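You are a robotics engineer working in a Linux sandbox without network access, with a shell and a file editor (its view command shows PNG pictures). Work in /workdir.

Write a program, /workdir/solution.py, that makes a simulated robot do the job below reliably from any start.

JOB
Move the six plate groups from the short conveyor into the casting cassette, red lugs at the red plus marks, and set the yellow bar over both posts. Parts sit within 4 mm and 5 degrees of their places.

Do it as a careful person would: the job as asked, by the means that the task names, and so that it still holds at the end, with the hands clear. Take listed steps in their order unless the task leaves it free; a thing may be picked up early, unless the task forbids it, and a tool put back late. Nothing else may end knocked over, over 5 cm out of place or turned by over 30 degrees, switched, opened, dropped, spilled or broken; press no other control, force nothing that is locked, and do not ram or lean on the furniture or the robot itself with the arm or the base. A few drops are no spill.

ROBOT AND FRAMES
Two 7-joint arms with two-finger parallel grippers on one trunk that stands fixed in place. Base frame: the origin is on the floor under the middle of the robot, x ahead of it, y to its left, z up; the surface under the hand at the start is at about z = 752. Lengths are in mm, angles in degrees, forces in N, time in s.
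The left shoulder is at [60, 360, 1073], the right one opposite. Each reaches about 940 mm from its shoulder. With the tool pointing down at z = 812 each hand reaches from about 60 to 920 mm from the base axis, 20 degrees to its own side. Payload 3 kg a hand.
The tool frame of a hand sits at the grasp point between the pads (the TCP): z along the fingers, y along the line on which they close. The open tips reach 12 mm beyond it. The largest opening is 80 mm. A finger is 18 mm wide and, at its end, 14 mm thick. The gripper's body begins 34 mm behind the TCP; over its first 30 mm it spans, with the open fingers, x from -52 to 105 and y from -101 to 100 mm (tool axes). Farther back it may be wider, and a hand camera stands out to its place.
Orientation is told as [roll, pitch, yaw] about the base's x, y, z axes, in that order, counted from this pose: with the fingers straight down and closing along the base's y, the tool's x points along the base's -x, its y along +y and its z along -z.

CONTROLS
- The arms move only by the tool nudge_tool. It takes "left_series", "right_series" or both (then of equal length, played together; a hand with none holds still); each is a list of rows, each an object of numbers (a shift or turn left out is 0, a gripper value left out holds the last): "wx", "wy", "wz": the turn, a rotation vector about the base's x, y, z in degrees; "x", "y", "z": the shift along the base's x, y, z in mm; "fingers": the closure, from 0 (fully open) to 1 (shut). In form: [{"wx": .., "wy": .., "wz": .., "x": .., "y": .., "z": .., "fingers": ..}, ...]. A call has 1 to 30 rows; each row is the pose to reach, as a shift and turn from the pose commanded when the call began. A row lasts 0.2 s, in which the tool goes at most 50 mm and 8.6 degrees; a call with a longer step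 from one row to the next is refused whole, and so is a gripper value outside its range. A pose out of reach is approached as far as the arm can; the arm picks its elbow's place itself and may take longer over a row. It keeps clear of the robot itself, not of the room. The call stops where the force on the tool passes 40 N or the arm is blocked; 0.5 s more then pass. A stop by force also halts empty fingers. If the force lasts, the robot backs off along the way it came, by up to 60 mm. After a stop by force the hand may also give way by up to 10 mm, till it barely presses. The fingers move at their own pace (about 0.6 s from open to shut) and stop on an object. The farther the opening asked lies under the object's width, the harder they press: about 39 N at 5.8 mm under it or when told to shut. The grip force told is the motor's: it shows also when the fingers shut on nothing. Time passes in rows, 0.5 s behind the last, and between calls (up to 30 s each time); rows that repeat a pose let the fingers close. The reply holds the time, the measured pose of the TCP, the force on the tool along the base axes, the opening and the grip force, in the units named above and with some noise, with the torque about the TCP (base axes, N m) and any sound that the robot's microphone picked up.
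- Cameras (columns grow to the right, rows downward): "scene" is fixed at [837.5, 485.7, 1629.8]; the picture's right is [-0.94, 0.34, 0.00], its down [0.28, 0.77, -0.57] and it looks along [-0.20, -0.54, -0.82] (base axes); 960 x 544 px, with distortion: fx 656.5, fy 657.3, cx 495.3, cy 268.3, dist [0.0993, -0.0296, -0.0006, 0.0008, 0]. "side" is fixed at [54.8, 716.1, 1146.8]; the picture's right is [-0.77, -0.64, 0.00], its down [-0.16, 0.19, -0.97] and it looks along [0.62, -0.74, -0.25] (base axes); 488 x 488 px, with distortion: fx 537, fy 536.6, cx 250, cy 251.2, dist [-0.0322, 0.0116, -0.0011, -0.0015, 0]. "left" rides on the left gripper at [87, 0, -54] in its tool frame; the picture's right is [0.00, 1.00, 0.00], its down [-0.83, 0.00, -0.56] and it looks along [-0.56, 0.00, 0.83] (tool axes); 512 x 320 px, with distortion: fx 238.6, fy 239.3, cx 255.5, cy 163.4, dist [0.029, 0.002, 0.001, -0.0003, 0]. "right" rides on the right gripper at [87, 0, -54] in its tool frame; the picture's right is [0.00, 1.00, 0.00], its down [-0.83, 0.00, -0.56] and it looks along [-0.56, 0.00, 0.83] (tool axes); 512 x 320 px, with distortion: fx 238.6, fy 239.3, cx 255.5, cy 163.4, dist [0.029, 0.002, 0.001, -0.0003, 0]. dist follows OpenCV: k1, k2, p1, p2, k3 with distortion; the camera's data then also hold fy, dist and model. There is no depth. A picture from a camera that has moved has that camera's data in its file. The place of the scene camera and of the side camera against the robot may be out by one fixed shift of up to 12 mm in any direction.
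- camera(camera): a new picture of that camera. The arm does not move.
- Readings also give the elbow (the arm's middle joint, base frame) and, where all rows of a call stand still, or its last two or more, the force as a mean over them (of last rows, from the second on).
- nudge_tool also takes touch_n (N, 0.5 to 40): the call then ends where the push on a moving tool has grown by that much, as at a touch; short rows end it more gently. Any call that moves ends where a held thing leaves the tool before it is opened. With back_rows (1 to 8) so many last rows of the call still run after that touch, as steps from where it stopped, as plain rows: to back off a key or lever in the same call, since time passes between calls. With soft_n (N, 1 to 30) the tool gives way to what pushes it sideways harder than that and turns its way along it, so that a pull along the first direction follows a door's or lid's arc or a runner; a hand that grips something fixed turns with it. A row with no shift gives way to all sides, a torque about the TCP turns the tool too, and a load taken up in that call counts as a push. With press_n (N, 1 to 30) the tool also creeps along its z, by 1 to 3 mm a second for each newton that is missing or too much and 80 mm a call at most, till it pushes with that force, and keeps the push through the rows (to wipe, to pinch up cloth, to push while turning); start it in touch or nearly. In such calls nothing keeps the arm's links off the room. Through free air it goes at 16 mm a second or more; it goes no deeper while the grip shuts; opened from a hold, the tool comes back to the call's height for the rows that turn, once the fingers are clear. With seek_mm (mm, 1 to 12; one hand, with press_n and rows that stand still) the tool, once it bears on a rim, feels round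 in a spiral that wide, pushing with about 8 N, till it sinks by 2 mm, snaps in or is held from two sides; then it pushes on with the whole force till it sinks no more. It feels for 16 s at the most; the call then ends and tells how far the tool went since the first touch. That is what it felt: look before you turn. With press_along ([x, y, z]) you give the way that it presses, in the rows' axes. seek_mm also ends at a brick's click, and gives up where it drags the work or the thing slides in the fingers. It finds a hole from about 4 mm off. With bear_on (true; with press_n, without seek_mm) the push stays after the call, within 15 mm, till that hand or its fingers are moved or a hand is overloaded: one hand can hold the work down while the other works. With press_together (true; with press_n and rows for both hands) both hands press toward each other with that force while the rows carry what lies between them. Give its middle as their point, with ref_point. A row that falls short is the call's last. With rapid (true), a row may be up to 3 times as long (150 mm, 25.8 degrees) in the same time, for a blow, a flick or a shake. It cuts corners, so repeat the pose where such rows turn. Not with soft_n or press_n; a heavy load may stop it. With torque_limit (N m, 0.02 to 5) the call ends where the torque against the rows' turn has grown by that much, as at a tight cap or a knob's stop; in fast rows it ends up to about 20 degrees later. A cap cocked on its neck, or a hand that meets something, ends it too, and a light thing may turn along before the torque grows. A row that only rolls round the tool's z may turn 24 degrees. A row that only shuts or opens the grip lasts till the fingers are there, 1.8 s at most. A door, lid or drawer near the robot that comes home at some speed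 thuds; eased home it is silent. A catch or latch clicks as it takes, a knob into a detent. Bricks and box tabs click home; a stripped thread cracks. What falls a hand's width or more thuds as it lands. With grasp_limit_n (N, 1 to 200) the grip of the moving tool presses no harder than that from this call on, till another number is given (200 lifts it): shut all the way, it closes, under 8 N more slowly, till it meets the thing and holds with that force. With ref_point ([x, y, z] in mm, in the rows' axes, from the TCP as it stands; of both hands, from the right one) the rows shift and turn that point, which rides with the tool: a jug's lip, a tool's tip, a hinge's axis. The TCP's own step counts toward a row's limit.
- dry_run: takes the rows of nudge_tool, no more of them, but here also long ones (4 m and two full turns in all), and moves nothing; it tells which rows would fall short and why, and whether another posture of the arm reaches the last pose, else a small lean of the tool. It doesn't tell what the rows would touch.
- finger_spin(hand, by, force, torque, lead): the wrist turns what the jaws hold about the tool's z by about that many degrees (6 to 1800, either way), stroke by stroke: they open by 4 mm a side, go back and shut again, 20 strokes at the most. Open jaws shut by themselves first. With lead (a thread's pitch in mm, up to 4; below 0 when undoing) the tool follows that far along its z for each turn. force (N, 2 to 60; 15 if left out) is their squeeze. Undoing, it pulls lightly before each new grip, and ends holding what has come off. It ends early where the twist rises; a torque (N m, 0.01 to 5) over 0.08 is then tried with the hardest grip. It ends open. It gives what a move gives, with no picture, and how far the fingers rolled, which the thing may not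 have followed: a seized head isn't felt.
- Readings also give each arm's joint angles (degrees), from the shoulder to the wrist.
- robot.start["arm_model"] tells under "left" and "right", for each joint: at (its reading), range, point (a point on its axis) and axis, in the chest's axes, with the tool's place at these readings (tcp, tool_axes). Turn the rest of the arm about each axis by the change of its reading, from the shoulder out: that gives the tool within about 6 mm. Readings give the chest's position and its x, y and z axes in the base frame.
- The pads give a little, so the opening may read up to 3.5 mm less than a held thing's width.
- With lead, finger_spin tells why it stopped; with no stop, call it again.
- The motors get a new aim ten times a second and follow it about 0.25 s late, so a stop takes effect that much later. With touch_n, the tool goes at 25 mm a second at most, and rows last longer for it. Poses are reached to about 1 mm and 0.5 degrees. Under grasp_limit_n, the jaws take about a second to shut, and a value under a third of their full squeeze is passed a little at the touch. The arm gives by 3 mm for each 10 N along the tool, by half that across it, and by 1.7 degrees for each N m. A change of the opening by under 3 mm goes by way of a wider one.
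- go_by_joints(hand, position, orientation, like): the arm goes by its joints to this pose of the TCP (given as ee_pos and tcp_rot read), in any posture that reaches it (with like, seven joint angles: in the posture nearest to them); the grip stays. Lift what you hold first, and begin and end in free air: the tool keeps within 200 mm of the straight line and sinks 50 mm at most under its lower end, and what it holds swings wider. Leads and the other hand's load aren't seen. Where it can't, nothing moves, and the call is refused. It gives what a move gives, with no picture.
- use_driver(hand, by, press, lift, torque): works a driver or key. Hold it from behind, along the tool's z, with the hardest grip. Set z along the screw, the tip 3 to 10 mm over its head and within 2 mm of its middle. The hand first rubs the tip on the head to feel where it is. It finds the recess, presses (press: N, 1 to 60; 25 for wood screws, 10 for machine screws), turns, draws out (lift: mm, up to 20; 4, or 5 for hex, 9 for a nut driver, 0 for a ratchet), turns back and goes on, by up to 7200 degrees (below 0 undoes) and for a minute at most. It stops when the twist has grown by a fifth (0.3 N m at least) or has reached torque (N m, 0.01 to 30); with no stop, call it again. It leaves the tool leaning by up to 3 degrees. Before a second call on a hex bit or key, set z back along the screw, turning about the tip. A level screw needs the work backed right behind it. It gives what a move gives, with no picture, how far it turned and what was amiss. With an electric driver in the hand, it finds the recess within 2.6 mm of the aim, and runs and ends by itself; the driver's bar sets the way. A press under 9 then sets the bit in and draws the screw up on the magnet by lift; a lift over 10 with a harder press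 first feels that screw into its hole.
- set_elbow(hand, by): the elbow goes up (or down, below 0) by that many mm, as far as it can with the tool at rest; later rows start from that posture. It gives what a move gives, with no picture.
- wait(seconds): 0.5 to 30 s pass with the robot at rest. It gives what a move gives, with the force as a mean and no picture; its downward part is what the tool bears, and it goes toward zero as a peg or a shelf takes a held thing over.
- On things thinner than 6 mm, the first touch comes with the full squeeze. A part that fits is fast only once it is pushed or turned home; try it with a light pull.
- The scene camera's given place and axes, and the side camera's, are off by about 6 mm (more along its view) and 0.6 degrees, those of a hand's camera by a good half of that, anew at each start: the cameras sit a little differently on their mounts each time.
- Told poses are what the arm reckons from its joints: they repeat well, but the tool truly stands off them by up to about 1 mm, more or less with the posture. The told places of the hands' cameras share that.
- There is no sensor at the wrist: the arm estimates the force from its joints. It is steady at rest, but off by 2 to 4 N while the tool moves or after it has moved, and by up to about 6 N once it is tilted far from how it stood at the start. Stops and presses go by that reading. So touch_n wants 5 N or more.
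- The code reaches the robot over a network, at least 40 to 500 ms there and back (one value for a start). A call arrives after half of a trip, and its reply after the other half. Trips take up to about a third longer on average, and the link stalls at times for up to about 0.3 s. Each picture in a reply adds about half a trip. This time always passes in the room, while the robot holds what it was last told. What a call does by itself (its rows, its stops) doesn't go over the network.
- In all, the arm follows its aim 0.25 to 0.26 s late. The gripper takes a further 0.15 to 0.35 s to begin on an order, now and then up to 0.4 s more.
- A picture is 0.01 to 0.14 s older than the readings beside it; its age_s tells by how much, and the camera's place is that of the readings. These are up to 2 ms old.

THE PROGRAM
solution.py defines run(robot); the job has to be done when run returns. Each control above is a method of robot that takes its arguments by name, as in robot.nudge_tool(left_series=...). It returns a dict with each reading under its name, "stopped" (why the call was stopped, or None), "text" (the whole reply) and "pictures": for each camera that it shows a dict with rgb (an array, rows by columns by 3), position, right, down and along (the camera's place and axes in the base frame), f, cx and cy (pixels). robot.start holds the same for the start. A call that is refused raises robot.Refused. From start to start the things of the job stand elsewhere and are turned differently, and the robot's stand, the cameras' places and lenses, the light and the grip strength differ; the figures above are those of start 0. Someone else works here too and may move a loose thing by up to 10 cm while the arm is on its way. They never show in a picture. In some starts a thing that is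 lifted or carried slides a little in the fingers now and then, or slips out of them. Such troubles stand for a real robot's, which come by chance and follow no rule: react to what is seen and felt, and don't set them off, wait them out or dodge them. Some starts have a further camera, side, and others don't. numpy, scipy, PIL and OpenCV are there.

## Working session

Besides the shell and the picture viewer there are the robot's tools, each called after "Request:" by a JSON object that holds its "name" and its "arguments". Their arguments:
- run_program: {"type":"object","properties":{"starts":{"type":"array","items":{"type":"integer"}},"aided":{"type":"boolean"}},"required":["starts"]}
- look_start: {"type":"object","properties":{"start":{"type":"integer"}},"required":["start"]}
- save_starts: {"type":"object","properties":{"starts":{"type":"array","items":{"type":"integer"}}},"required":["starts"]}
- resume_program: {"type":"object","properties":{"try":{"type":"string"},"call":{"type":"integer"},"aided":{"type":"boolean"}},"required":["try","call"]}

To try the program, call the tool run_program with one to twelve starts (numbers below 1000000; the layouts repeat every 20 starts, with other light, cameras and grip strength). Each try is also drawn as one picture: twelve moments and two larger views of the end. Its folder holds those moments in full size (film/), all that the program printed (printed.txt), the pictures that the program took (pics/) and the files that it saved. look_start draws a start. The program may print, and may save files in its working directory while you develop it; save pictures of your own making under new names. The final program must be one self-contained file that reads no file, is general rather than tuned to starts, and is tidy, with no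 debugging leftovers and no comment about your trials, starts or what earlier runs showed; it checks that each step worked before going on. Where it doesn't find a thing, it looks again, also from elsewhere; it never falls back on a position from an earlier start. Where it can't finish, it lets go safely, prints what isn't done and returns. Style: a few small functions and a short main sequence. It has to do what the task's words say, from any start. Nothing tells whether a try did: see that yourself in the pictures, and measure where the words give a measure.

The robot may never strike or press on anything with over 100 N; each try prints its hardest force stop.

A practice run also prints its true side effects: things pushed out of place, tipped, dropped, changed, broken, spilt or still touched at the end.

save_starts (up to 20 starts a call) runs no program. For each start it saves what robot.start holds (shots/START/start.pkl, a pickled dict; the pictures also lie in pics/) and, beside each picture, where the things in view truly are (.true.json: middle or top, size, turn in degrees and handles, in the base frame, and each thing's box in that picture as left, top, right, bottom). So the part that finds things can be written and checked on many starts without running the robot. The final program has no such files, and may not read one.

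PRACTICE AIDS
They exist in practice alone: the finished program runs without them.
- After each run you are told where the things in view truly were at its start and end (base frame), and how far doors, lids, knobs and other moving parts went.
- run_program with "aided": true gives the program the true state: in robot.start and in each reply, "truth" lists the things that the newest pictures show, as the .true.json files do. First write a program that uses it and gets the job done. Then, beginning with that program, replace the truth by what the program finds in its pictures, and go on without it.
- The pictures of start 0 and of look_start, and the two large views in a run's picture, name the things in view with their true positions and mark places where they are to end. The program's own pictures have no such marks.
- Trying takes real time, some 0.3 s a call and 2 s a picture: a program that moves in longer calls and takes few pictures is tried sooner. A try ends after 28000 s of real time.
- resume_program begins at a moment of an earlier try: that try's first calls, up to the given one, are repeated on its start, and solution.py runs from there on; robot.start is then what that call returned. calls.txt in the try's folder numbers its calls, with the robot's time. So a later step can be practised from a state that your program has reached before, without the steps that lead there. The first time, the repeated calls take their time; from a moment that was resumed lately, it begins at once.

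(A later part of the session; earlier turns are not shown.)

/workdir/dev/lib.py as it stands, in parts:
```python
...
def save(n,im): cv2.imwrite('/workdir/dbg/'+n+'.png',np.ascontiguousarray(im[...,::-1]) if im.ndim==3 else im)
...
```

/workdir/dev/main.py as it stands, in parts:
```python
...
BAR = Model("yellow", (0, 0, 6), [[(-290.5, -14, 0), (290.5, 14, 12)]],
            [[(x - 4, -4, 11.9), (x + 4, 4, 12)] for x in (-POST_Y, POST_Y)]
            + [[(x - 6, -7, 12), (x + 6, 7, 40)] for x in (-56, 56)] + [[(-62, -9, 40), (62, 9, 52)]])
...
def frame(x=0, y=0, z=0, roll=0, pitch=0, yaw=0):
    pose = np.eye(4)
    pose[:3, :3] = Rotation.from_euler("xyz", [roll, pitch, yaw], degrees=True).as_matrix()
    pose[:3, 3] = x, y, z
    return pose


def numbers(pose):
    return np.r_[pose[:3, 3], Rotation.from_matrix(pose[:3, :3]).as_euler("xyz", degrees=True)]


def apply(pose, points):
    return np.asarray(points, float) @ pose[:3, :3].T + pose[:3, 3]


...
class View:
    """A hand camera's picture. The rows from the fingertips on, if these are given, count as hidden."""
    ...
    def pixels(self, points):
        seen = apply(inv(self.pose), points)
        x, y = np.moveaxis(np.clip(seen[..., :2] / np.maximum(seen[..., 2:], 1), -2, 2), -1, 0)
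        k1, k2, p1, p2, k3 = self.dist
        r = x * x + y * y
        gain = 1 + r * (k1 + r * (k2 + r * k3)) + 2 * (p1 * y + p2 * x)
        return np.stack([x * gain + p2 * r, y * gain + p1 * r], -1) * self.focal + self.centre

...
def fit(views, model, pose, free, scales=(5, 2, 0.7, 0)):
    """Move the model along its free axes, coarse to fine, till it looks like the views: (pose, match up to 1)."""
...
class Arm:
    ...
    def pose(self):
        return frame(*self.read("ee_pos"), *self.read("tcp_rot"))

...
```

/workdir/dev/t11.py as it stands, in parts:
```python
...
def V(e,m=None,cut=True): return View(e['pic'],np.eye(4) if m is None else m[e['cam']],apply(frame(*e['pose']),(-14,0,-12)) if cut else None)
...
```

```bash
cd /workdir; cat > dev/tr.sh <<'EOF'
#!/bin/bash
# usage: tr.sh RUN pattern before after
sed 's/load_groups\///; s/move_group\///; s/stopped in row \([0-9]*\) ([a-z]* hand): the force on the tool changed.*/TOUCH \1/; s/stopped in row \([0-9]*\) ([a-z]* hand): the held thing left.*/LEFTTOOL \1/' runs/$1/trace.txt | grep -B${3:-0} -A${4:-0} -E "$2" | cut -c1-190
EOF
chmod +x dev/tr.sh; for r in 010_start9 010_start4 010_start11; do echo == $r; dev/tr.sh $r LEFTTOOL 4 5; done
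```

```text
== 010_start9
      truth ('red-', (665.0, -350.0, 874.0), 0.0, 0)
   route [[191, -249, 122, 0], [95, -249, 122, 0], [65, -200, 122, 20], [0, -185, 122, 20], [0, -185, 122, 150], [0, -200, 122, 180]]
202.4 #72 move_group right n16 [569.1, -349.5, 1002.5] [-0.2, 0.0, 0.0] F [0.5, -0.6, -11.7] gap 37.8 29.1  
      truth ('red-', (568.0, -350.0, 950.0), 0.0, 0)
207.6 #73 move_group right n30 [474.7, -285.1, 1004.3] [0.0, 0.2, 98.6] F [0.0, -0.9, 0.2] gap 0.0 18.2 LEFTTOOL 23
      truth ('red-', (198.0, -325.0, 19.0), 85.0, 90)
      truth ('hold', (297.0, -39.0, 766.0), -91.0, 0)
208.8 #74  right n3 [474.8, -285.3, 1003.9] [0.1, 0.2, 98.6] F [-0.1, -0.4, 0.1] gap 0.0 17.9  
210.4 #75  right n5 [475.0, -285.3, 1052.3] [0.1, 0.2, 98.6] F [0.2, 1.3, 0.4] gap 0.0 17.6  
215.4 #76 load_groups right n22 [519.4, -300.0, 1152.4] [-0.1, 0.2, 0.1] F [0.3, 0.2, -0.7] gap 0.0 17.4  
== 010_start4
297.0 #115 pick_group right n6 [715.7, -300.0, 958.5] [-0.3, 0.0, 0.3] F [0.2, -1.2, 2.3] gap 60.1 0.1  
299.7 #116 pick_group right n11 [715.4, -300.9, 920.7] [0.0, 0.1, -0.1] F [-0.1, -0.8, -0.1] gap 60.1 0.0  
301.5 #117 pick_group right n4 [715.4, -301.1, 920.8] [0.1, 0.1, -0.1] F [-0.8, -1.7, 0.5] gap 38.0 23.1  
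   route [[190, -150, 122, 0], [95, -150, 122, 0], [65, -120, 122, 20], [0, -120, 122, 20], [0, -120, 122, 20], [0, -120, 122, 0]]
303.8 #118 move_group right n16 [716.1, -301.3, 997.4] [0.1, 0.1, -0.1] F [-0.4, -0.1, 0.1] gap 0.0 13.6 LEFTTOOL 9
      truth ('red-', (718.0, -300.0, 873.0), 1.0, 0)
305.0 #119  right n3 [716.1, -301.3, 997.4] [0.1, 0.1, -0.1] F [-0.8, -0.5, -0.6] gap 0.0 13.6  
306.7 #120  right n6 [716.0, -301.3, 1052.4] [0.1, 0.0, -0.1] F [0.1, -0.9, -0.2] gap 0.0 12.6  
310.1 #121 load_groups right n14 [570.1, -350.9, 1151.6] [0.1, 0.1, -0.1] F [0.9, -0.8, 1.4] gap 0.0 13.4  
310.1 #122 picture 30 load_groups
--
359.6 #133 pick_group left n6 [722.5, 99.0, 958.4] [0.3, 0.0, 0.1] F [-1.1, -1.3, 0.7] gap 60.1 0.0  
362.1 #134 pick_group left n10 [722.2, 98.3, 926.2] [-0.2, 0.0, 0.1] F [0.1, -0.9, 1.7] gap 60.1 0.0  
364.0 #135 pick_group left n4 [722.3, 98.7, 926.5] [-0.1, -0.1, -0.2] F [0.2, -1.4, 1.9] gap 38.0 22.9  
   route [[196, 250, 122, 0], [95, 250, 122, 0], [65, 200, 122, 20], [0, 200, 122, 20], [0, 200, 122, 20], [0, 200, 122, 0]]
366.2 #136 move_group left n17 [722.4, 98.2, 1003.4] [-0.2, -0.1, -0.2] F [-0.6, -0.7, -0.8] gap 0.0 18.0 LEFTTOOL 8
      truth ('red-', (720.0, 100.0, 873.0), -1.0, 0)
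367.4 #137  left n3 [722.4, 98.3, 1003.3] [-0.2, -0.1, -0.2] F [-0.7, -0.8, 0.3] gap 0.0 18.3  
368.9 #138  left n5 [722.0, 98.1, 1052.2] [-0.2, -0.1, -0.3] F [-0.7, 0.4, 0.2] gap 0.0 17.8  
372.1 #139 load_groups left n13 [615.9, -0.2, 1151.6] [-0.2, 0.0, -0.2] F [0.2, -1.4, 0.4] gap 0.0 18.3  
372.1 #140 picture 35 load_groups
--
459.4 #167 pick_group left n10 [721.3, 99.0, 926.8] [0.0, 0.0, -0.8] F [-0.8, 0.4, -0.3] gap 60.1 0.0  
461.2 #168 pick_group left n4 [721.3, 99.3, 926.7] [0.0, 0.1, -0.7] F [-2.3, 0.7, -0.4] gap 38.0 22.5  
      truth ('red-', (720.0, 99.0, 873.0), -1.0, 0)
   route [[195, 250, 122, -1], [95, 250, 122, -1], [65, 200, 122, 19], [0, 200, 122, 19], [0, 200, 122, 19], [0, 200, 122, 0]]
463.6 #169 move_group left n17 [721.6, 99.2, 1003.0] [0.0, 0.0, -0.8] F [-1.6, -0.4, 0.3] gap 0.0 17.7 LEFTTOOL 10
      truth ('red-', (716.0, 99.0, 873.0), 0.0, 0)
464.8 #170  left n3 [721.6, 99.2, 1002.8] [0.0, 0.0, -0.8] F [-0.9, -1.2, 0.9] gap 0.0 17.9  
466.3 #171  left n5 [721.5, 99.1, 1052.2] [0.0, 0.0, -0.8] F [-0.7, -0.8, 1.3] gap 0.0 17.6  
469.7 #172 load_groups left n14 [546.1, 29.4, 1152.4] [-0.1, 0.1, -0.2] F [-0.3, -1.2, -0.2] gap 0.0 17.6  
469.7 #173 picture 43 load_groups
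== 010_start11
234.6 #86 pick_group right n11 [610.1, -46.7, 921.4] [-0.1, 0.0, 0.8] F [-0.2, 2.6, 1.3] gap 60.1 0.1  
236.4 #87 pick_group right n4 [610.1, -47.0, 921.6] [-0.1, 0.0, 0.7] F [-1.1, -0.3, 1.2] gap 38.2 34.1  
      truth ('red-', (611.0, -48.0, 874.0), 1.0, 0)
   route [[185, 53, 122, 1], [95, 53, 122, 1], [65, 40, 122, -19], [0, 40, 122, -19], [0, 40, 122, -19], [0, 40, 122, 0]]
238.7 #88 move_group right n16 [610.6, -46.7, 997.3] [0.0, -0.1, 0.6] F [1.5, 1.1, -0.8] gap 0.0 25.9 LEFTTOOL 8
      truth ('red-', (607.0, -48.0, 873.0), 0.0, 0)
239.9 #89  right n3 [610.6, -46.7, 997.2] [0.0, -0.1, 0.6] F [1.6, 1.0, -0.1] gap 0.0 26.2  
241.7 #90  right n6 [610.6, -46.7, 1051.7] [0.0, -0.1, 0.7] F [-0.5, 0.6, 1.1] gap 0.0 25.5  
245.5 #91 load_groups right n16 [468.5, -300.0, 1151.9] [0.1, 0.0, -0.2] F [0.3, 0.7, -0.8] gap 0.0 25.8  
245.5 #92 picture 24 load_groups
```

View /workdir/runs/010_start9/film.png

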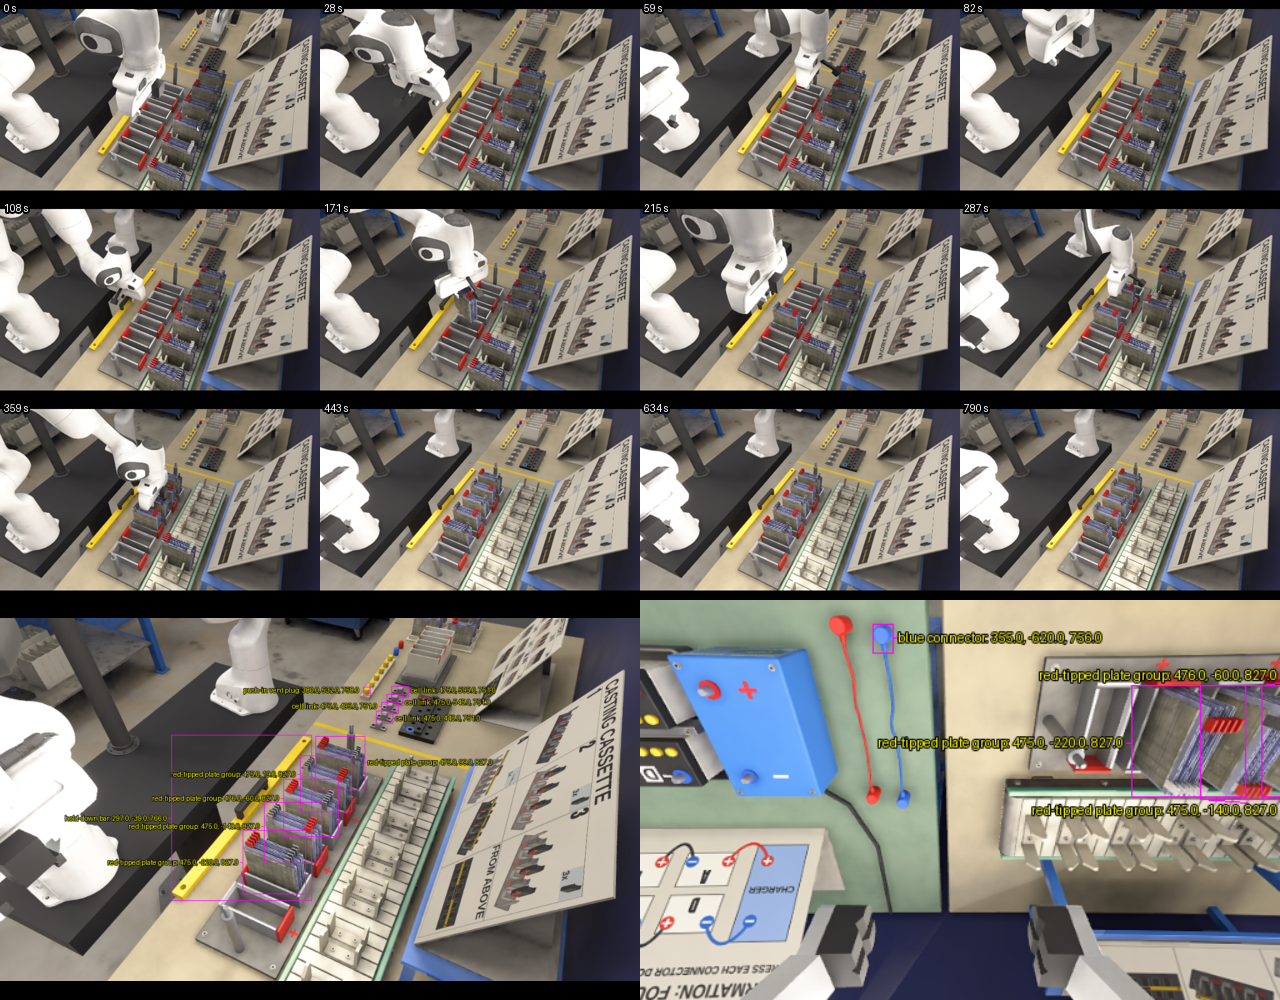

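```bash
cd /workdir/dev && cat > t13.py <<'EOF'
import sys; sys.argv=['x','99']
from t11 import *
from PIL import Image
L=pickle.load(open('../runs/009_start0/log.pkl','rb')); c,m,_=L[0]['cal']
# green rail edges: rays in the plane y = camera y
rows=[]
for i in (32,35,38,27,37,41,43,33,36,22,3,7):
    e=L[i]; v=V(e,m[e['cam']] if False else m,False); cam=apply(inv(c),v.pose[:3,3])
    xs=np.arange(80,150,0.25); out=[]
    for y in (cam[1]-70,cam[1]+70):
        if abs(y)>280: continue
        P=apply(c,np.c_[xs,0*xs+y,0*xs+50]); px=v.pixels(P)
        rgb=e['pic']['rgb'].astype(float); g=ndimage.map_coordinates(rgb[...,1]-rgb[...,0],px.T[::-1],order=1,cval=np.nan)
        if np.nanmax(g,initial=0)<20: continue
        on=xs[g>np.nanmax(g)/2]; out.append((on.min(),on.max()))
    print(i,cam.round(),out)
def rect(e,z,y0):
    v=V(e,m,False); xs=np.arange(40,270,0.25); ys=np.arange(y0-80,y0+80,0.25)
    P=np.stack(np.broadcast_arrays(xs[:,None],ys[None],z),-1); px=np.float32(v.pixels(apply(c,P)))
    im=cv2.remap(e['pic']['rgb'],px[...,0],px[...,1],cv2.INTER_CUBIC)
    for x in range(40,270,20): cv2.line(im,(0,(x-40)*4),(25,(x-40)*4),(255,255,0)); cv2.putText(im,str(x),(28,(x-40)*4+5),0,.5,(255,255,0))
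    for y in range(-80,80,20): cv2.line(im,((y+80)*4,0),((y+80)*4,15),(255,255,0)); cv2.putText(im,str(y0+y),((y+80)*4-10,30),0,.4,(255,255,0))
    return im
Image.fromarray(np.hstack([rect(L[38],110,-50),rect(L[29],110,150)])).save('../dbg/m.png')
EOF
python t13.py
```

```text
32 [ 55. -49. 304.] [(np.float64(105.0), np.float64(116.75)), (np.float64(105.25), np.float64(116.75))]
35 [  58. -252.  302.] [(np.float64(105.75), np.float64(117.75))]
38 [  58. -148.  305.] [(np.float64(105.25), np.float64(117.25)), (np.float64(105.75), np.float64(117.25))]
27 [-86.  38. 303.] [(np.float64(94.5), np.float64(111.0)), (np.float64(95.75), np.float64(111.75))]
37 [  87. -201.  304.] []
41 [ -43. -199.  454.] [(np.float64(101.0), np.float64(115.75)), (np.float64(102.0), np.float64(116.0))]
43 [-41. 201. 453.] [(np.float64(101.75), np.float64(115.25)), (np.float64(101.25), np.float64(115.0))]
33 [ 87. -42. 299.] []
36 [  87. -201.  305.] []
22 [ 87. 121. 299.] []
3 [-169.  -59.  304.] [(np.float64(87.5), np.float64(107.0)), (np.float64(88.0), np.float64(104.75))]
7 [-168.   60.  304.] [(np.float64(88.75), np.float64(106.75)), (np.float64(89.5), np.float64(107.5))]
```

View /workdir/dbg/m.png

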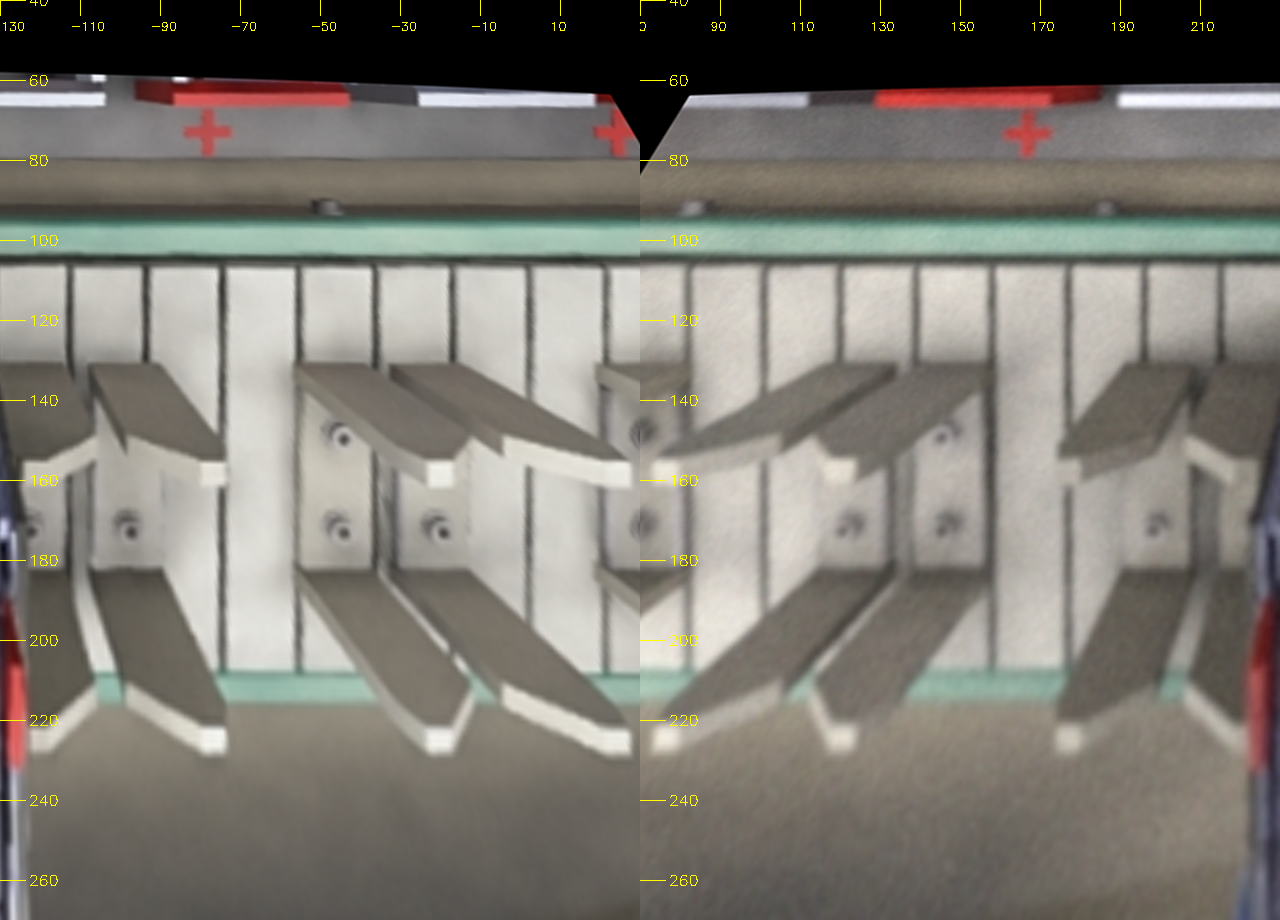

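```bash
cd /workdir && for r in runs/007_* runs/008_*; do echo $r $(grep -oE "gap (3[78]|1[78])\.[0-9] [0-9.]+" $r/printed.txt | awk '{print $3}' | sort -n | tail -1); done; head -c 1200 runs/008_start8/printed.txt; echo; dev/tr.sh 010_start4 "truth" | tail -60 | head -40
```

```text
runs/007_start1 35.6
runs/007_start12 33.5
runs/007_start2 27.7
runs/007_start3 32.8
runs/007_start4 23.5
runs/007_start5 24.7
runs/007_start6 44.5
runs/007_start7 40.5
runs/008_start10 0.8
runs/008_start11
runs/008_start12
runs/008_start4
runs/008_start8 1.2
runs/008_start9
cassette 475.0 -50.0 6
bar at [306.0, -49.0, 766.0] -90.0 0
92.6 right [475.0, -250.0, 882.0, 0.0, 0.0, 180.0] err [0.8, 0.3, -2.1, 0.1, 0.0, 0.0] F [0.1, -1.1, -0.3] gap 38.2 1.2 stopped in row 1 (right hand): the force on the tool passed its limit at 40 N (the reading 
226.4 left [475.0, 150.0, 882.0, 0.0, 0.0, 0.0] err [0.6, 0.1, -2.0, 0.0, 0.0, -0.1] F [1.0, 2.5, 1.8] gap 37.9 1.1 stopped in row 1 (left hand): the force on the tool passed its limit at 40 N (the readings 
end [475.0, -50.0, 914.0] -90.0 0 grip 39.5 273.8

--
      truth ('red-', (620.0, -400.0, 950.0), 0.0, 1)
--
      truth ('red-', (525.0, -336.0, 951.0), 152.0, 0)
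--
      truth ('red-', (526.0, -350.0, 951.0), 179.0, 1)
--
      truth ('red-', (524.0, -350.0, 891.0), -179.0, 1)
--
      truth ('red-', (526.0, -350.0, 828.0), -180.0, 0)
--
      truth ('red-', (526.0, -350.0, 827.0), -180.0, 0)
--
      truth ('red-', (621.0, -99.0, 949.0), 0.0, 1)
--
      truth ('red-', (525.0, -110.0, 949.0), 0.0, 0)
--
      truth ('red-', (525.0, -111.0, 949.0), 0.0, 0)
--
      truth ('red-', (525.0, -109.0, 891.0), 0.0, 0)
--
      truth ('red-', (526.0, -110.0, 828.0), 0.0, 0)
--
      truth ('red-', (526.0, -110.0, 827.0), 0.0, 0)
--
      truth ('red-', (718.0, -300.0, 873.0), 1.0, 0)
--
      truth ('red-', (720.0, 100.0, 873.0), -1.0, 0)
--
      truth ('red-', (718.0, -299.0, 873.0), 1.0, 0)
--
      truth ('red-', (619.0, -299.0, 950.0), 1.0, 0)
--
      truth ('red-', (525.0, -270.0, 950.0), 0.0, 0)
--
      truth ('red-', (525.0, -269.0, 891.0), 0.0, 1)
--
      truth ('red-', (525.0, -270.0, 828.0), 0.0, 0)
--
      truth ('red-', (525.0, -270.0, 827.0), 0.0, 0)
```

```bash
cd /workdir && dev/tr.sh 010_start12 "sits_in" | sed -n '13,24p'; echo; dev/tr.sh 010_start4 "sits_in" | tail -19 | head -13; echo; dev/tr.sh 010_start11 "yellow|hold"
```

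```text
--
   fit seat_group/sits_in/fit red 0.96 centre [576.9, -30.4, 827.0] [0.0, 0.0, 179.6] moved [-0.6, 0.6, -0.6, 0.0, 0.0, -0.1]
--
   fit seat_group/sits_in/fit red 0.95 centre [577.5, 50.3, 826.8] [0.0, 0.0, -0.7] moved [0.9, 0.1, -0.9, 0.0, 0.0, -0.5]
--
   fit sits_in/fit red 0.39 centre [571.7, -351.6, 823.2] [0.0, 0.0, -177.1] moved [3.3, 1.8, -4.4, 0.0, 0.0, 3.1]
   fit sits_in/fit red 0.97 centre [577.0, -268.7, 830.2] [0.0, 0.0, 0.4] moved [1.7, 1.1, 2.5, 0.0, 0.0, 0.6]
   fit sits_in/fit red 0.98 centre [576.0, -189.6, 829.8] [0.0, 0.0, 179.5] moved [-0.3, -0.2, 2.1, 0.0, 0.0, -0.3]
   fit sits_in/fit red 0.90 centre [576.8, -109.4, 829.3] [0.0, 0.0, 0.1] moved [0.9, 0.4, 1.6, 0.0, 0.0, 0.3]
   fit sits_in/fit red 0.95 centre [576.6, -31.6, 830.4] [0.0, 0.0, -178.2] moved [-0.3, 1.8, 2.7, 0.0, 0.0, 2.0]
   fit sits_in/fit red 0.89 centre [577.6, 51.3, 828.9] [0.0, 0.0, 0.6] moved [0.9, 1.1, 1.2, 0.0, 0.0, 0.8]
--

   fit sits_in/fit red 0.99 centre [526.4, -110.8, 828.5] [0.0, 0.0, -0.2] moved [0.9, -0.1, 0.9, 0.0, 0.0, -0.1]
   fit sits_in/fit red 0.96 centre [526.2, -30.9, 828.1] [0.0, 0.0, -179.9] moved [-0.6, 0.1, 0.5, 0.0, 0.0, 0.2]
   fit sits_in/fit red 0.32 centre [521.4, 45.1, 839.5] [0.0, 0.0, -2.1] moved [-4.3, -4.2, 11.9, 0.0, 0.0, -2.0]
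--
   fit seat_group/sits_in/fit red 0.99 centre [527.1, 49.0, 826.8] [0.0, 0.0, -0.3] moved [1.3, -0.3, -0.9, 0.0, 0.0, -0.2]
--
   fit sits_in/fit red 0.83 centre [525.7, -350.9, 828.6] [0.0, 0.0, -179.7] moved [-0.5, 0.2, 1.0, 0.0, 0.0, 0.4]
   fit sits_in/fit red 0.98 centre [525.3, -269.9, 828.9] [0.0, 0.0, 0.8] moved [0.0, 0.8, 1.3, 0.0, 0.0, 0.9]
   fit sits_in/fit red 0.99 centre [526.4, -190.0, 828.2] [0.0, 0.0, 179.5] moved [-1.0, -0.8, 0.6, 0.0, 0.0, -0.4]
   fit sits_in/fit red 0.99 centre [526.3, -110.2, 828.5] [0.0, 0.0, -0.2] moved [0.8, 0.6, 0.9, 0.0, 0.0, -0.1]
   fit sits_in/fit red 0.97 centre [526.0, -31.0, 828.9] [0.0, 0.0, -179.8] moved [-0.3, 0.3, 1.3, 0.0, 0.0, 0.3]
   fit sits_in/fit red 0.95 centre [526.4, 49.7, 827.7] [0.0, 0.0, 0.5] moved [0.6, 0.5, 0.1, 0.0, 0.0, 0.6]
--

      truth ('hold', (288.0, -110.0, 766.0), -90.0, 0)
--
   fit make_room/find_bar/fit yellow 0.81 centre [287.1, -107.9, 765.2] [-1.2, -0.5, 90.3] moved [-0.1, 1.1, -0.8, -1.2, -0.5, 0.3]
   fit make_room/find_bar/fit yellow 0.81 centre [287.1, -107.9, 765.3] [-1.2, -0.4, 90.3] moved [-0.1, 5.1, -75.7, -1.2, -0.4, 0.3]
   fit make_room/find_bar/fit yellow 0.78 centre [288.0, -108.3, 776.8] [-1.3, -1.9, 90.2] moved [-11.4, 12.6, -145.2, -1.3, -1.9, -1.8]
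--
   fit make_room/look_at_bar/fit yellow 0.87 centre [288.2, -108.7, 768.4] [0.1, -0.0, 90.3] moved [-0.9, -0.6, 3.1, 1.3, 0.4, -0.0]
--
   fit make_room/shift_bar/grip_bar/fit yellow 0.93 centre [287.5, -109.7, 768.4] [0.0, 0.0, 90.2] moved [-1.0, 0.7, 0.0, 0.0, 0.0, -0.2]
--
      truth ('hold', (289.0, -110.0, 766.0), -90.0, 0)
--
      truth ('hold', (256.0, -109.0, 774.0), -90.0, 0)
--
      truth ('hold', (256.0, -110.0, 767.0), -90.0, 0)
--
      truth ('hold', (256.0, -110.0, 766.0), -90.0, 0)
--
   fit make_room/look_at_bar/fit yellow 0.86 centre [255.5, -109.2, 768.2] [-0.2, -0.1, 89.7] moved [-0.6, 0.1, -0.2, -0.2, -0.1, -0.1]
--
   fit set_bar/lies_on_posts/fit yellow 0.09 centre [405.4, -94.4, 948.5] [4.6, -1.5, 88.5] moved [5.8, 21.5, 34.6, 4.6, -1.5, -1.3]
   fit set_bar/find_bar/fit yellow 0.91 centre [255.0, -108.4, 767.7] [-0.9, 0.1, 89.7] moved [-12.8, 1.4, 1.7, -0.9, 0.1, -0.3]
   fit set_bar/find_bar/fit yellow 0.91 centre [255.0, -108.5, 767.7] [-0.9, 0.1, 89.7] moved [-0.9, 1.4, -73.3, -0.9, 0.1, -0.3]
   fit set_bar/find_bar/fit yellow 0.87 centre [255.6, -108.7, 777.4] [-1.0, 1.7, 89.8] moved [26.2, 4.7, -144.5, -1.0, 1.7, -0.2]
--
   fit set_bar/look_at_bar/fit yellow 0.90 centre [255.5, -109.3, 768.1] [-0.2, -0.0, 89.7] moved [-0.8, -0.2, 0.4, 0.7, -0.1, -0.0]
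--
   fit set_bar/grip_bar/fit yellow 0.91 centre [255.2, -110.4, 768.1] [0.0, 0.0, 89.6] moved [-1.1, 0.4, 0.0, 0.0, 0.0, -0.1]
--
      truth ('hold', (255.0, -110.0, 766.0), -90.0, 0)
--
      truth ('hold', (425.0, -100.0, 951.0), -90.0, 0)
--
   fit set_bar/thread_bar/fit yellow 0.95 centre [423.8, -99.3, 952.9] [0.0, 0.1, 89.5] moved [0.1, 0.8, -0.7, -0.0, 0.0, -0.0]
--
      truth ('hold', (425.0, -100.0, 950.0), -90.0, 0)
--
      truth ('hold', (426.0, -100.0, 914.0), -90.0, 0)
--
      truth ('hold', (425.0, -100.0, 914.0), -90.0, 0)
--
   fit set_bar/lies_on_posts/fit yellow 0.78 centre [425.7, -99.9, 915.9] [-0.1, -0.8, 90.0] moved [0.1, -1.0, 1.9, -0.1, -0.8, 0.2]
   fit set_bar/find_bar/fit yellow 0.78 centre [425.8, -100.0, 915.0] [-0.2, -1.2, 90.0] moved [4.1, 18.9, 149.0, -0.2, -1.2, 0.0]
   fit set_bar/find_bar/fit yellow 0.78 centre [425.7, -99.4, 916.0] [-0.1, -0.6, 90.0] moved [-7.5, 7.0, 75.0, -0.1, -0.6, -0.0]
   fit set_bar/find_bar/fit yellow 0.78 centre [425.7, -99.1, 916.1] [-0.1, -0.5, 90.0] moved [-3.3, -5.0, -5.9, -0.1, -0.5, -0.0]
--
   fit set_bar/look_at_bar/fit yellow 0.72 centre [423.1, -95.7, 934.5] [1.7, -2.6, 90.3] moved [4.5, 3.4, 18.4, 1.9, -2.1, 0.3]
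--
   fit set_bar/lies_on_posts/fit yellow 0.81 centre [425.4, -99.7, 916.7] [-0.0, -0.8, 90.1] moved [0.3, -0.7, 2.7, -0.0, -0.8, 0.3]
```

```bash
cd /workdir && grep -n "picture" runs/010_start12/trace.txt | sed -n '36,44p'; grep -n "picture" runs/010_start11/trace.txt | sed -n '50,60p'; python - <<'EOF'
import pickle,numpy as np
from PIL import Image
A=pickle.load(open('runs/010_start12/log.pkl','rb')); B=pickle.load(open('runs/010_start11/log.pkl','rb'))
ims=[A[i]['pic']['rgb'] for i in (35,36,37,38)]+[B[i]['pic']['rgb'] for i in (51,52,53,54,55)]
Image.fromarray(np.vstack([np.hstack(ims[i:i+3]) for i in (0,3,6)])).save('dbg/m.png')
EOF
```

```text
225:344.2 #133 picture 35 load_groups
242:377.1 #137 picture 36 load_groups
244:380.5 #139 picture 37 load_groups
247:389.7 #142 picture 38 load_groups
249:393.2 #144 picture 39 load_groups
268:433.5 #148 picture 40 load_groups/move_group/pick_group
284:455.5 #155 picture 41 load_groups/move_group/seat_group/group_in_hand
293:466.1 #160 picture 42 load_groups/move_group/seat_group
297:474.1 #163 picture 43 load_groups
333:500.4 #181 picture 49 set_bar/grip_bar
341:512.4 #186 picture 50 set_bar/thread_bar
351:525.3 #192 picture 51 set_bar
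353:528.5 #194 picture 52 set_bar
356:537.0 #197 picture 53 set_bar
358:540.1 #199 picture 54 set_bar
366:555.3 #203 picture 55 set_bar/look_at_bar
371:561.7 #207 picture 56 set_bar
373:564.9 #209 picture 57 set_bar
376:573.0 #212 picture 58 set_bar
378:576.1 #214 picture 59 set_bar
```

View /workdir/dbg/m.png

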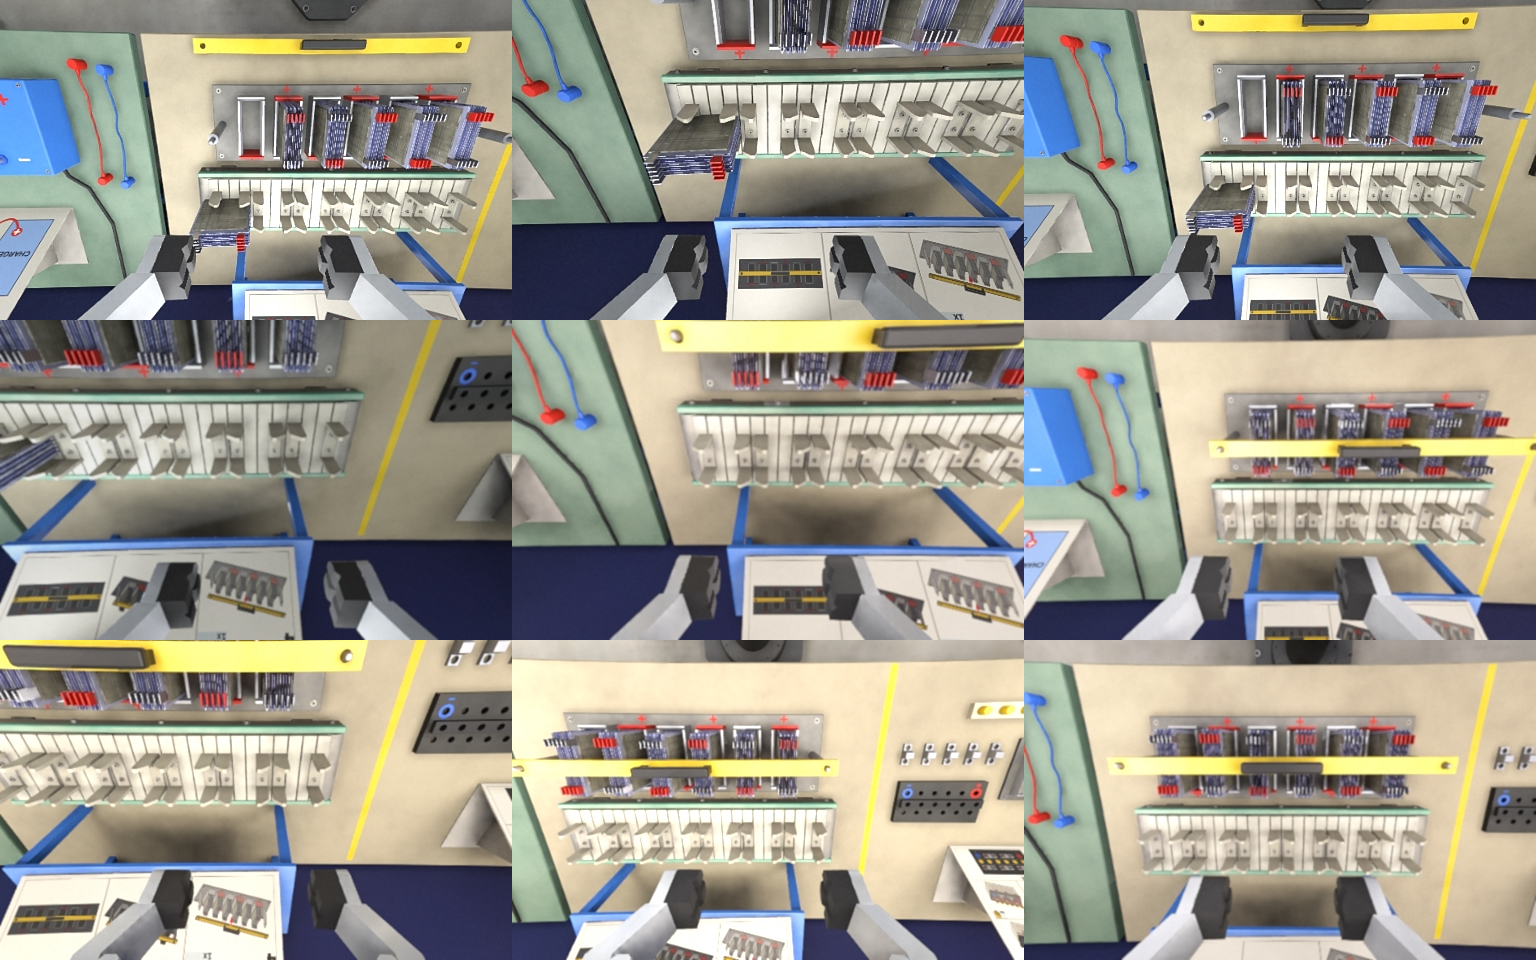

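```bash
cd /workdir/dev && cat > t13.py <<'EOF'
import sys; sys.argv=['x','99']
from t11 import *
L=pickle.load(open('../runs/010_start11/log.pkl','rb')); c,m,_=L[0]['cal']
seat=c@frame(z=136,yaw=90)
for name,f in dict(gb=lambda r,g,b:g-b,rel=lambda r,g,b:(np.minimum(r,g)-b)/((r+g+b)/3+20),clip=lambda r,g,b:np.clip((g-b)/((r+g+b)/3+20),0.2,0.6)).items():
  for i in (51,52,53,54,55,10,11,12,13,14):
    v=V(L[i],m); v.chroma['yellow']=f(*np.moveaxis(L[i]['pic']['rgb'][:v.hue['red'].shape[0]].astype(np.float32),2,0))
    g=seat if i>20 else frame(288,-110,740,yaw=90)
    print(name,i,[(numbers(inv(g)@p).round(1),round(s,2)) for p,s in (fit([v],BAR,g,range(6),scales=sc) for sc in ((10,5,2,0),(2,0)))])
print(L[55]['pic']['rgb'][110:150:2,100].tolist()); print(L[54]['pic']['rgb'][112:146:2,80].tolist())
EOF
python t13.py | sed 's/array//g; s/np.float64//g; s/  */ /g'
```

```text
gb 51 [(([ 3.1, -1.4, -2.9, -0.4, 3.1, -0. ]), (0.82)), (([ 3.3, -1.7, -3.3, -1. , 4. , -0.2]), (0.83))]
gb 52 [(([-3.7, 0.7, 9.1, 0. , -4.3, 1. ]), (0.72)), (([-1.6, -0.7, 3. , -0. , -1.4, 0.4]), (0.73))]
gb 53 [(([-1.1, -1.2, -3.9, -0.3, -3.8, 0.4]), (0.91)), (([-0.9, -1.2, -3.7, -0.3, -3.4, 0.4]), (0.91))]
gb 54 [(([ 6.5, 0.9, 8.5, 1.4, -2.6, 0.5]), (0.67)), (([-0.2, 0.8, 8. , 1.4, -1.2, 0.2]), (0.68))]
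gb 55 [(([ 0.4, 2.6, 20.8, 1.9, -4. , 0.6]), (0.73)), (([ 1.1, 0.2, 3.1, 1.1, -0.1, 0.2]), (0.8))]
gb 10 [(([0., 0., 0., 0., 0., 0.]), 0), (([0., 0., 0., 0., 0., 0.]), 0)]
gb 11 [(([ 2.6, 1.3, -1.9, -1.4, 0. , 0.3]), (0.8)), (([ 2.5, 1.3, -1.6, -1.4, 0. , 0.3]), (0.8))]
gb 12 [(([0., 0., 0., 0., 0., 0.]), 0), (([0., 0., 0., 0., 0., 0.]), 0)]
gb 13 [(([ 2.9, 0.1, -2.3, -0.8, -0.6, 0.3]), (0.84)), (([ 2.1, -0.1, -0.4, -0.8, -0.4, 0.3]), (0.84))]
gb 14 [(([ 1.3, -0.2, 2.3, 0. , -0.1, 0.3]), (0.87)), (([ 1.3, -0.1, 2.3, 0.2, -0.1, 0.3]), (0.87))]
rel 51 [(([ 6.7, -1.8, 6.7, -0.3, 3.2, -0.3]), (0.62)), (([ 6.7, -2.3, 0.6, -1.3, 5.9, -0.6]), (0.63))]
rel 52 [(([-8.6, 3.8, 19.5, 3.2, -8.6, 1.9]), (0.55)), (([-7.9, 3.3, 17.4, 3.2, -8.1, 1.7]), (0.55))]
rel 53 [(([-5.4, -1.4, 4.6, 0. , -6.1, 0.8]), (0.74)), (([ -6. , -2. , -8. , -1.3, -10.7, 1.1]), (0.71))]
rel 54 [(([-0.5, 1.8, 7. , 4.9, -4. , 0.8]), (0.56)), (([-3.2, 2.8, 13.1, 4.8, -2.4, 0.5]), (0.54))]
rel 55 [(([-0.4, 2.4, 20.4, 3.6, -4.3, 0.7]), (0.6)), (([-0.2, 0.5, 2.4, 3.3, -0.8, 0.3]), (0.64))]
rel 10 [(([0., 0., 0., 0., 0., 0.]), 0), (([0., 0., 0., 0., 0., 0.]), 0)]
rel 11 [(([ 4.3, 1.5, -8.6, -3. , 1.1, 0.4]), (0.66)), (([ 4.1, 1.4, -8. , -3.1, 1. , 0.4]), (0.66))]
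rel 12 [(([0., 0., 0., 0., 0., 0.]), 0), (([0., 0., 0., 0., 0., 0.]), 0)]
rel 13 [(([ 6. , 0.6, -12.7, -1.8, -1.9, 0.3]), (0.71)), (([ 5.2, 0.5, -11.1, -1.9, -1.7, 0.3]), (0.7))]
rel 14 [(([ 1.5, 0. , -0.1, 2.6, -0.5, 0.3]), (0.76)), (([ 1.8, 0.1, 0.2, 2.6, -0.3, 0.3]), (0.77))]
clip 51 [(([ 8.9, -2.4, -8.3, -1.3, 4.7, -0.6]), (0.46)), (([ 7.1, -2. , -1.7, -1.2, 3.3, -0.6]), (0.47))]
clip 52 [(([ 9.5, -3.1, -14.5, 3.1, -5.2, 0.9]), (0.47)), (([ 7.6, -2.5, -11.1, 2.9, -4.2, 0.8]), (0.46))]
clip 53 [(([-6.4, -1.5, -9.1, -0.2, -7.7, 0.7]), (0.78)), (([-6.8, -1.6, -9.2, -0.8, -8.4, 0.9]), (0.72))]
clip 54 [(([-1.3, -0.1, -4.5, 5.4, -2.3, 0.3]), (0.46)), (([-1.3, -0.3, -4.2, 5. , -2.3, 0.3]), (0.47))]
clip 55 [(([ 4.5, 1.3, 5.3, 3.2, -6. , 0.8]), (0.54)), (([ 2.5, -0.7, -11.3, 2.7, -2.3, 0.3]), (0.57))]
clip 10 [(([0., 0., 0., 0., 0., 0.]), 0), (([0., 0., 0., 0., 0., 0.]), 0)]
clip 11 [(([ 1.5, 1.4, -9.7, -3.5, -0.5, 0.2]), (0.72)), (([ 1.5, 1.4, -9.6, -3.5, -0.6, 0.2]), (0.72))]
clip 12 [(([0., 0., 0., 0., 0., 0.]), 0), (([0., 0., 0., 0., 0., 0.]), 0)]
clip 13 [(([ 8.2, 0.9, -18. , -2.1, -2.3, 0.2]), (0.75)), (([ 7.9, 0.9, -17.4, -2.1, -2.3, 0.2]), (0.75))]
clip 14 [(([ 2.3, -0.4, -4.9, 2.2, -1.1, 0.4]), (0.81)), (([ 2.1, -0.4, -4.4, 2.2, -1. , 0.4]), (0.8))]
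[[240, 221, 190], [239, 221, 190], [244, 225, 191], [241, 225, 172], [255, 253, 175], [254, 254, 171], [255, 255, 168], [248, 240, 155], [225, 213, 136], [244, 237, 156], [255, 255, 180], [255, 255, 186], [255, 247, 190], [246, 227, 190], [245, 226, 193], [248, 229, 196], [246, 228, 194], [245, 229, 196], [247, 229, 197], [247, 231, 198]]
[[106, 97, 83], [99, 89, 74], [96, 84, 68], [108, 87, 45], [237, 220, 125], [255, 255, 162], [255, 255, 176], [254, 254, 178], [254, 255, 180], [255, 255, 181], [255, 255, 180], [255, 255, 176], [215, 209, 147], [132, 121, 92], [136, 124, 102], [139, 129, 109], [142, 132, 113]]
```

```bash
cd /workdir/dev && cat > ds.py <<'EOF'
import pickle,sys,time,glob,os; sys.path.insert(0,'/workdir/dev')
from main import *
import main
np.set_printoptions(suppress=True,linewidth=200)
cal=pickle.load(open('/workdir/dev/cal.pkl','rb'))
def V(e,m=None,cut=True): return View(e['pic'],np.eye(4) if m is None else m[e['cam']],apply(frame(*e['pose']),(-14,0,-12)) if cut else None)
def runs(pat='0*'):
    for d in sorted(glob.glob('/workdir/runs/'+pat)):
        r=os.path.basename(d)
        if not os.path.exists(d+'/log.pkl'): continue
        L=pickle.load(open(d+'/log.pkl','rb')); k=L[0].get('cal') or cal.get(r) if L else None
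        if k: yield r,L,k[0],k[1]
def bar_truth(e):
    t=[t for t in e['truth'] or [] if 'hold' in t['name']]
    return t and t[0]['tilt']<2 and frame(*t[0]['centre'],yaw=t[0]['yaw'])@frame(z=-26)
EOF
cat > t13.py <<'EOF'
from ds import *
D=[]
for r,L,c,m in runs():
    for i,e in enumerate(L):
        if e['tag'] in('shiftlook','barlook') or e['tag'].endswith('look_at_bar'):
            T=bar_truth(e)
            if not isinstance(T,np.ndarray): continue
            D.append((r,i,e,m,T))
print(len(D))
F=dict(gb=lambda r,g,b:g-b,c85=lambda r,g,b:np.clip(g-b,25,85),c100=lambda r,g,b:np.clip(g-b,0,100),c80=lambda r,g,b:np.clip(g-b,0,80),th=lambda r,g,b:np.tanh((g-b)/70), th2=lambda r,g,b:np.tanh((g-b-50)/40))
for name,f in list(F.items())[int(sys.argv[1])::2]:
    out=[]
    for r,i,e,m,T in D:
        v=V(e,m); v.chroma['yellow']=f(*np.moveaxis(e['pic']['rgb'][:v.hue['red'].shape[0]].astype(np.float32),2,0))
        p,s=fit([v],BAR,T@frame(3,2,2,0,0,.5),range(6),scales=(10,5,2,0)); out.append(np.r_[numbers(inv(T)@p),s])
    out=np.array(out); print(name,'mean',out.mean(0).round(2),'\n std',out.std(0).round(2),'\n min',out.min(0).round(2),'\n max',out.max(0).round(2))
EOF
(OMP_NUM_THREADS=1 python t13.py 0 > /tmp/a0 2>&1 & OMP_NUM_THREADS=1 python t13.py 1 > /tmp/a1 2>&1; wait); cat /tmp/a0 /tmp/a1
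```

```text
Traceback (most recent call last):
  File "/workdir/dev/t13.py", line 3, in <module>
    for r,L,c,m in runs():
                   ~~~~^^
  File "/workdir/dev/ds.py", line 11, in runs
    L=pickle.load(open(d+'/log.pkl','rb')); k=L[0].get('cal') or cal.get(r) if L else None
                                              ^^^^^^^^
AttributeError: 'tuple' object has no attribute 'get'
Traceback (most recent call last):
  File "/workdir/dev/t13.py", line 3, in <module>
    for r,L,c,m in runs():
                   ~~~~^^
  File "/workdir/dev/ds.py", line 11, in runs
    L=pickle.load(open(d+'/log.pkl','rb')); k=L[0].get('cal') or cal.get(r) if L else None
                                              ^^^^^^^^
AttributeError: 'tuple' object has no attribute 'get'
```

```bash
cd /workdir/dev && sed -i "s/if not os.path.exists(d+'\/log.pkl'): continue/if not os.path.exists(d+'\/log.pkl') or r<'006': continue/" ds.py; (OMP_NUM_THREADS=1 python t13.py 0 > /tmp/a0 2>&1 & OMP_NUM_THREADS=1 python t13.py 1 > /tmp/a1 2>&1; wait); cat /tmp/a0 /tmp/a1
```

```text
24
gb mean [-0.34  0.23  2.64  0.57  0.21 -0.03  0.93] 
 std [0.58 0.88 3.87 0.77 0.8  0.32 0.05] 
 min [-1.31 -2.81  0.84 -1.88 -0.12 -0.59  0.72] 
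 max [ 0.87  1.66 20.99  1.81  4.02  0.46  0.97]
c100 mean [-0.31  0.5   3.97  0.34  0.19 -0.03  0.93] 
 std [0.57 0.91 3.7  0.71 0.75 0.32 0.03] 
 min [-1.26 -2.69  2.12 -1.85 -0.11 -0.58  0.79] 
 max [ 0.85  2.09 21.56  1.68  3.79  0.47  0.96]
th mean [0.   0.29 4.82 0.   0.26 0.02 0.87] 
 std [0.58 0.95 4.53 0.89 0.76 0.32 0.03] 
 min [-0.91 -2.93  2.72 -2.16 -0.08 -0.54  0.78] 
 max [ 1.18  2.05 26.38  1.91  3.89  0.52  0.91]
24
c85 mean [-0.42  0.4   4.16 -0.29  0.13 -0.04  0.94] 
 std [0.62 0.87 3.56 0.82 0.71 0.32 0.03] 
 min [-1.97 -2.57  2.19 -1.7  -0.15 -0.58  0.79] 
 max [ 0.79  1.98 20.97  1.36  3.51  0.46  0.97]
c80 mean [-0.03  0.26  5.1  -0.38  0.26  0.03  0.89] 
 std [0.59 0.86 3.79 0.85 0.77 0.3  0.03] 
 min [-1.04 -2.39  3.03 -1.86 -0.07 -0.51  0.82] 
 max [ 1.2   2.06 23.08  1.57  3.93  0.51  0.93]
th2 mean [-0.3   0.45  4.    0.14  0.18 -0.03  0.94] 
 std [0.54 0.87 3.65 0.74 0.78 0.32 0.03] 
 min [-1.   -2.51  2.16 -1.58 -0.12 -0.58  0.8 ] 
 max [ 0.82  2.03 21.33  1.54  3.93  0.48  0.97]
```

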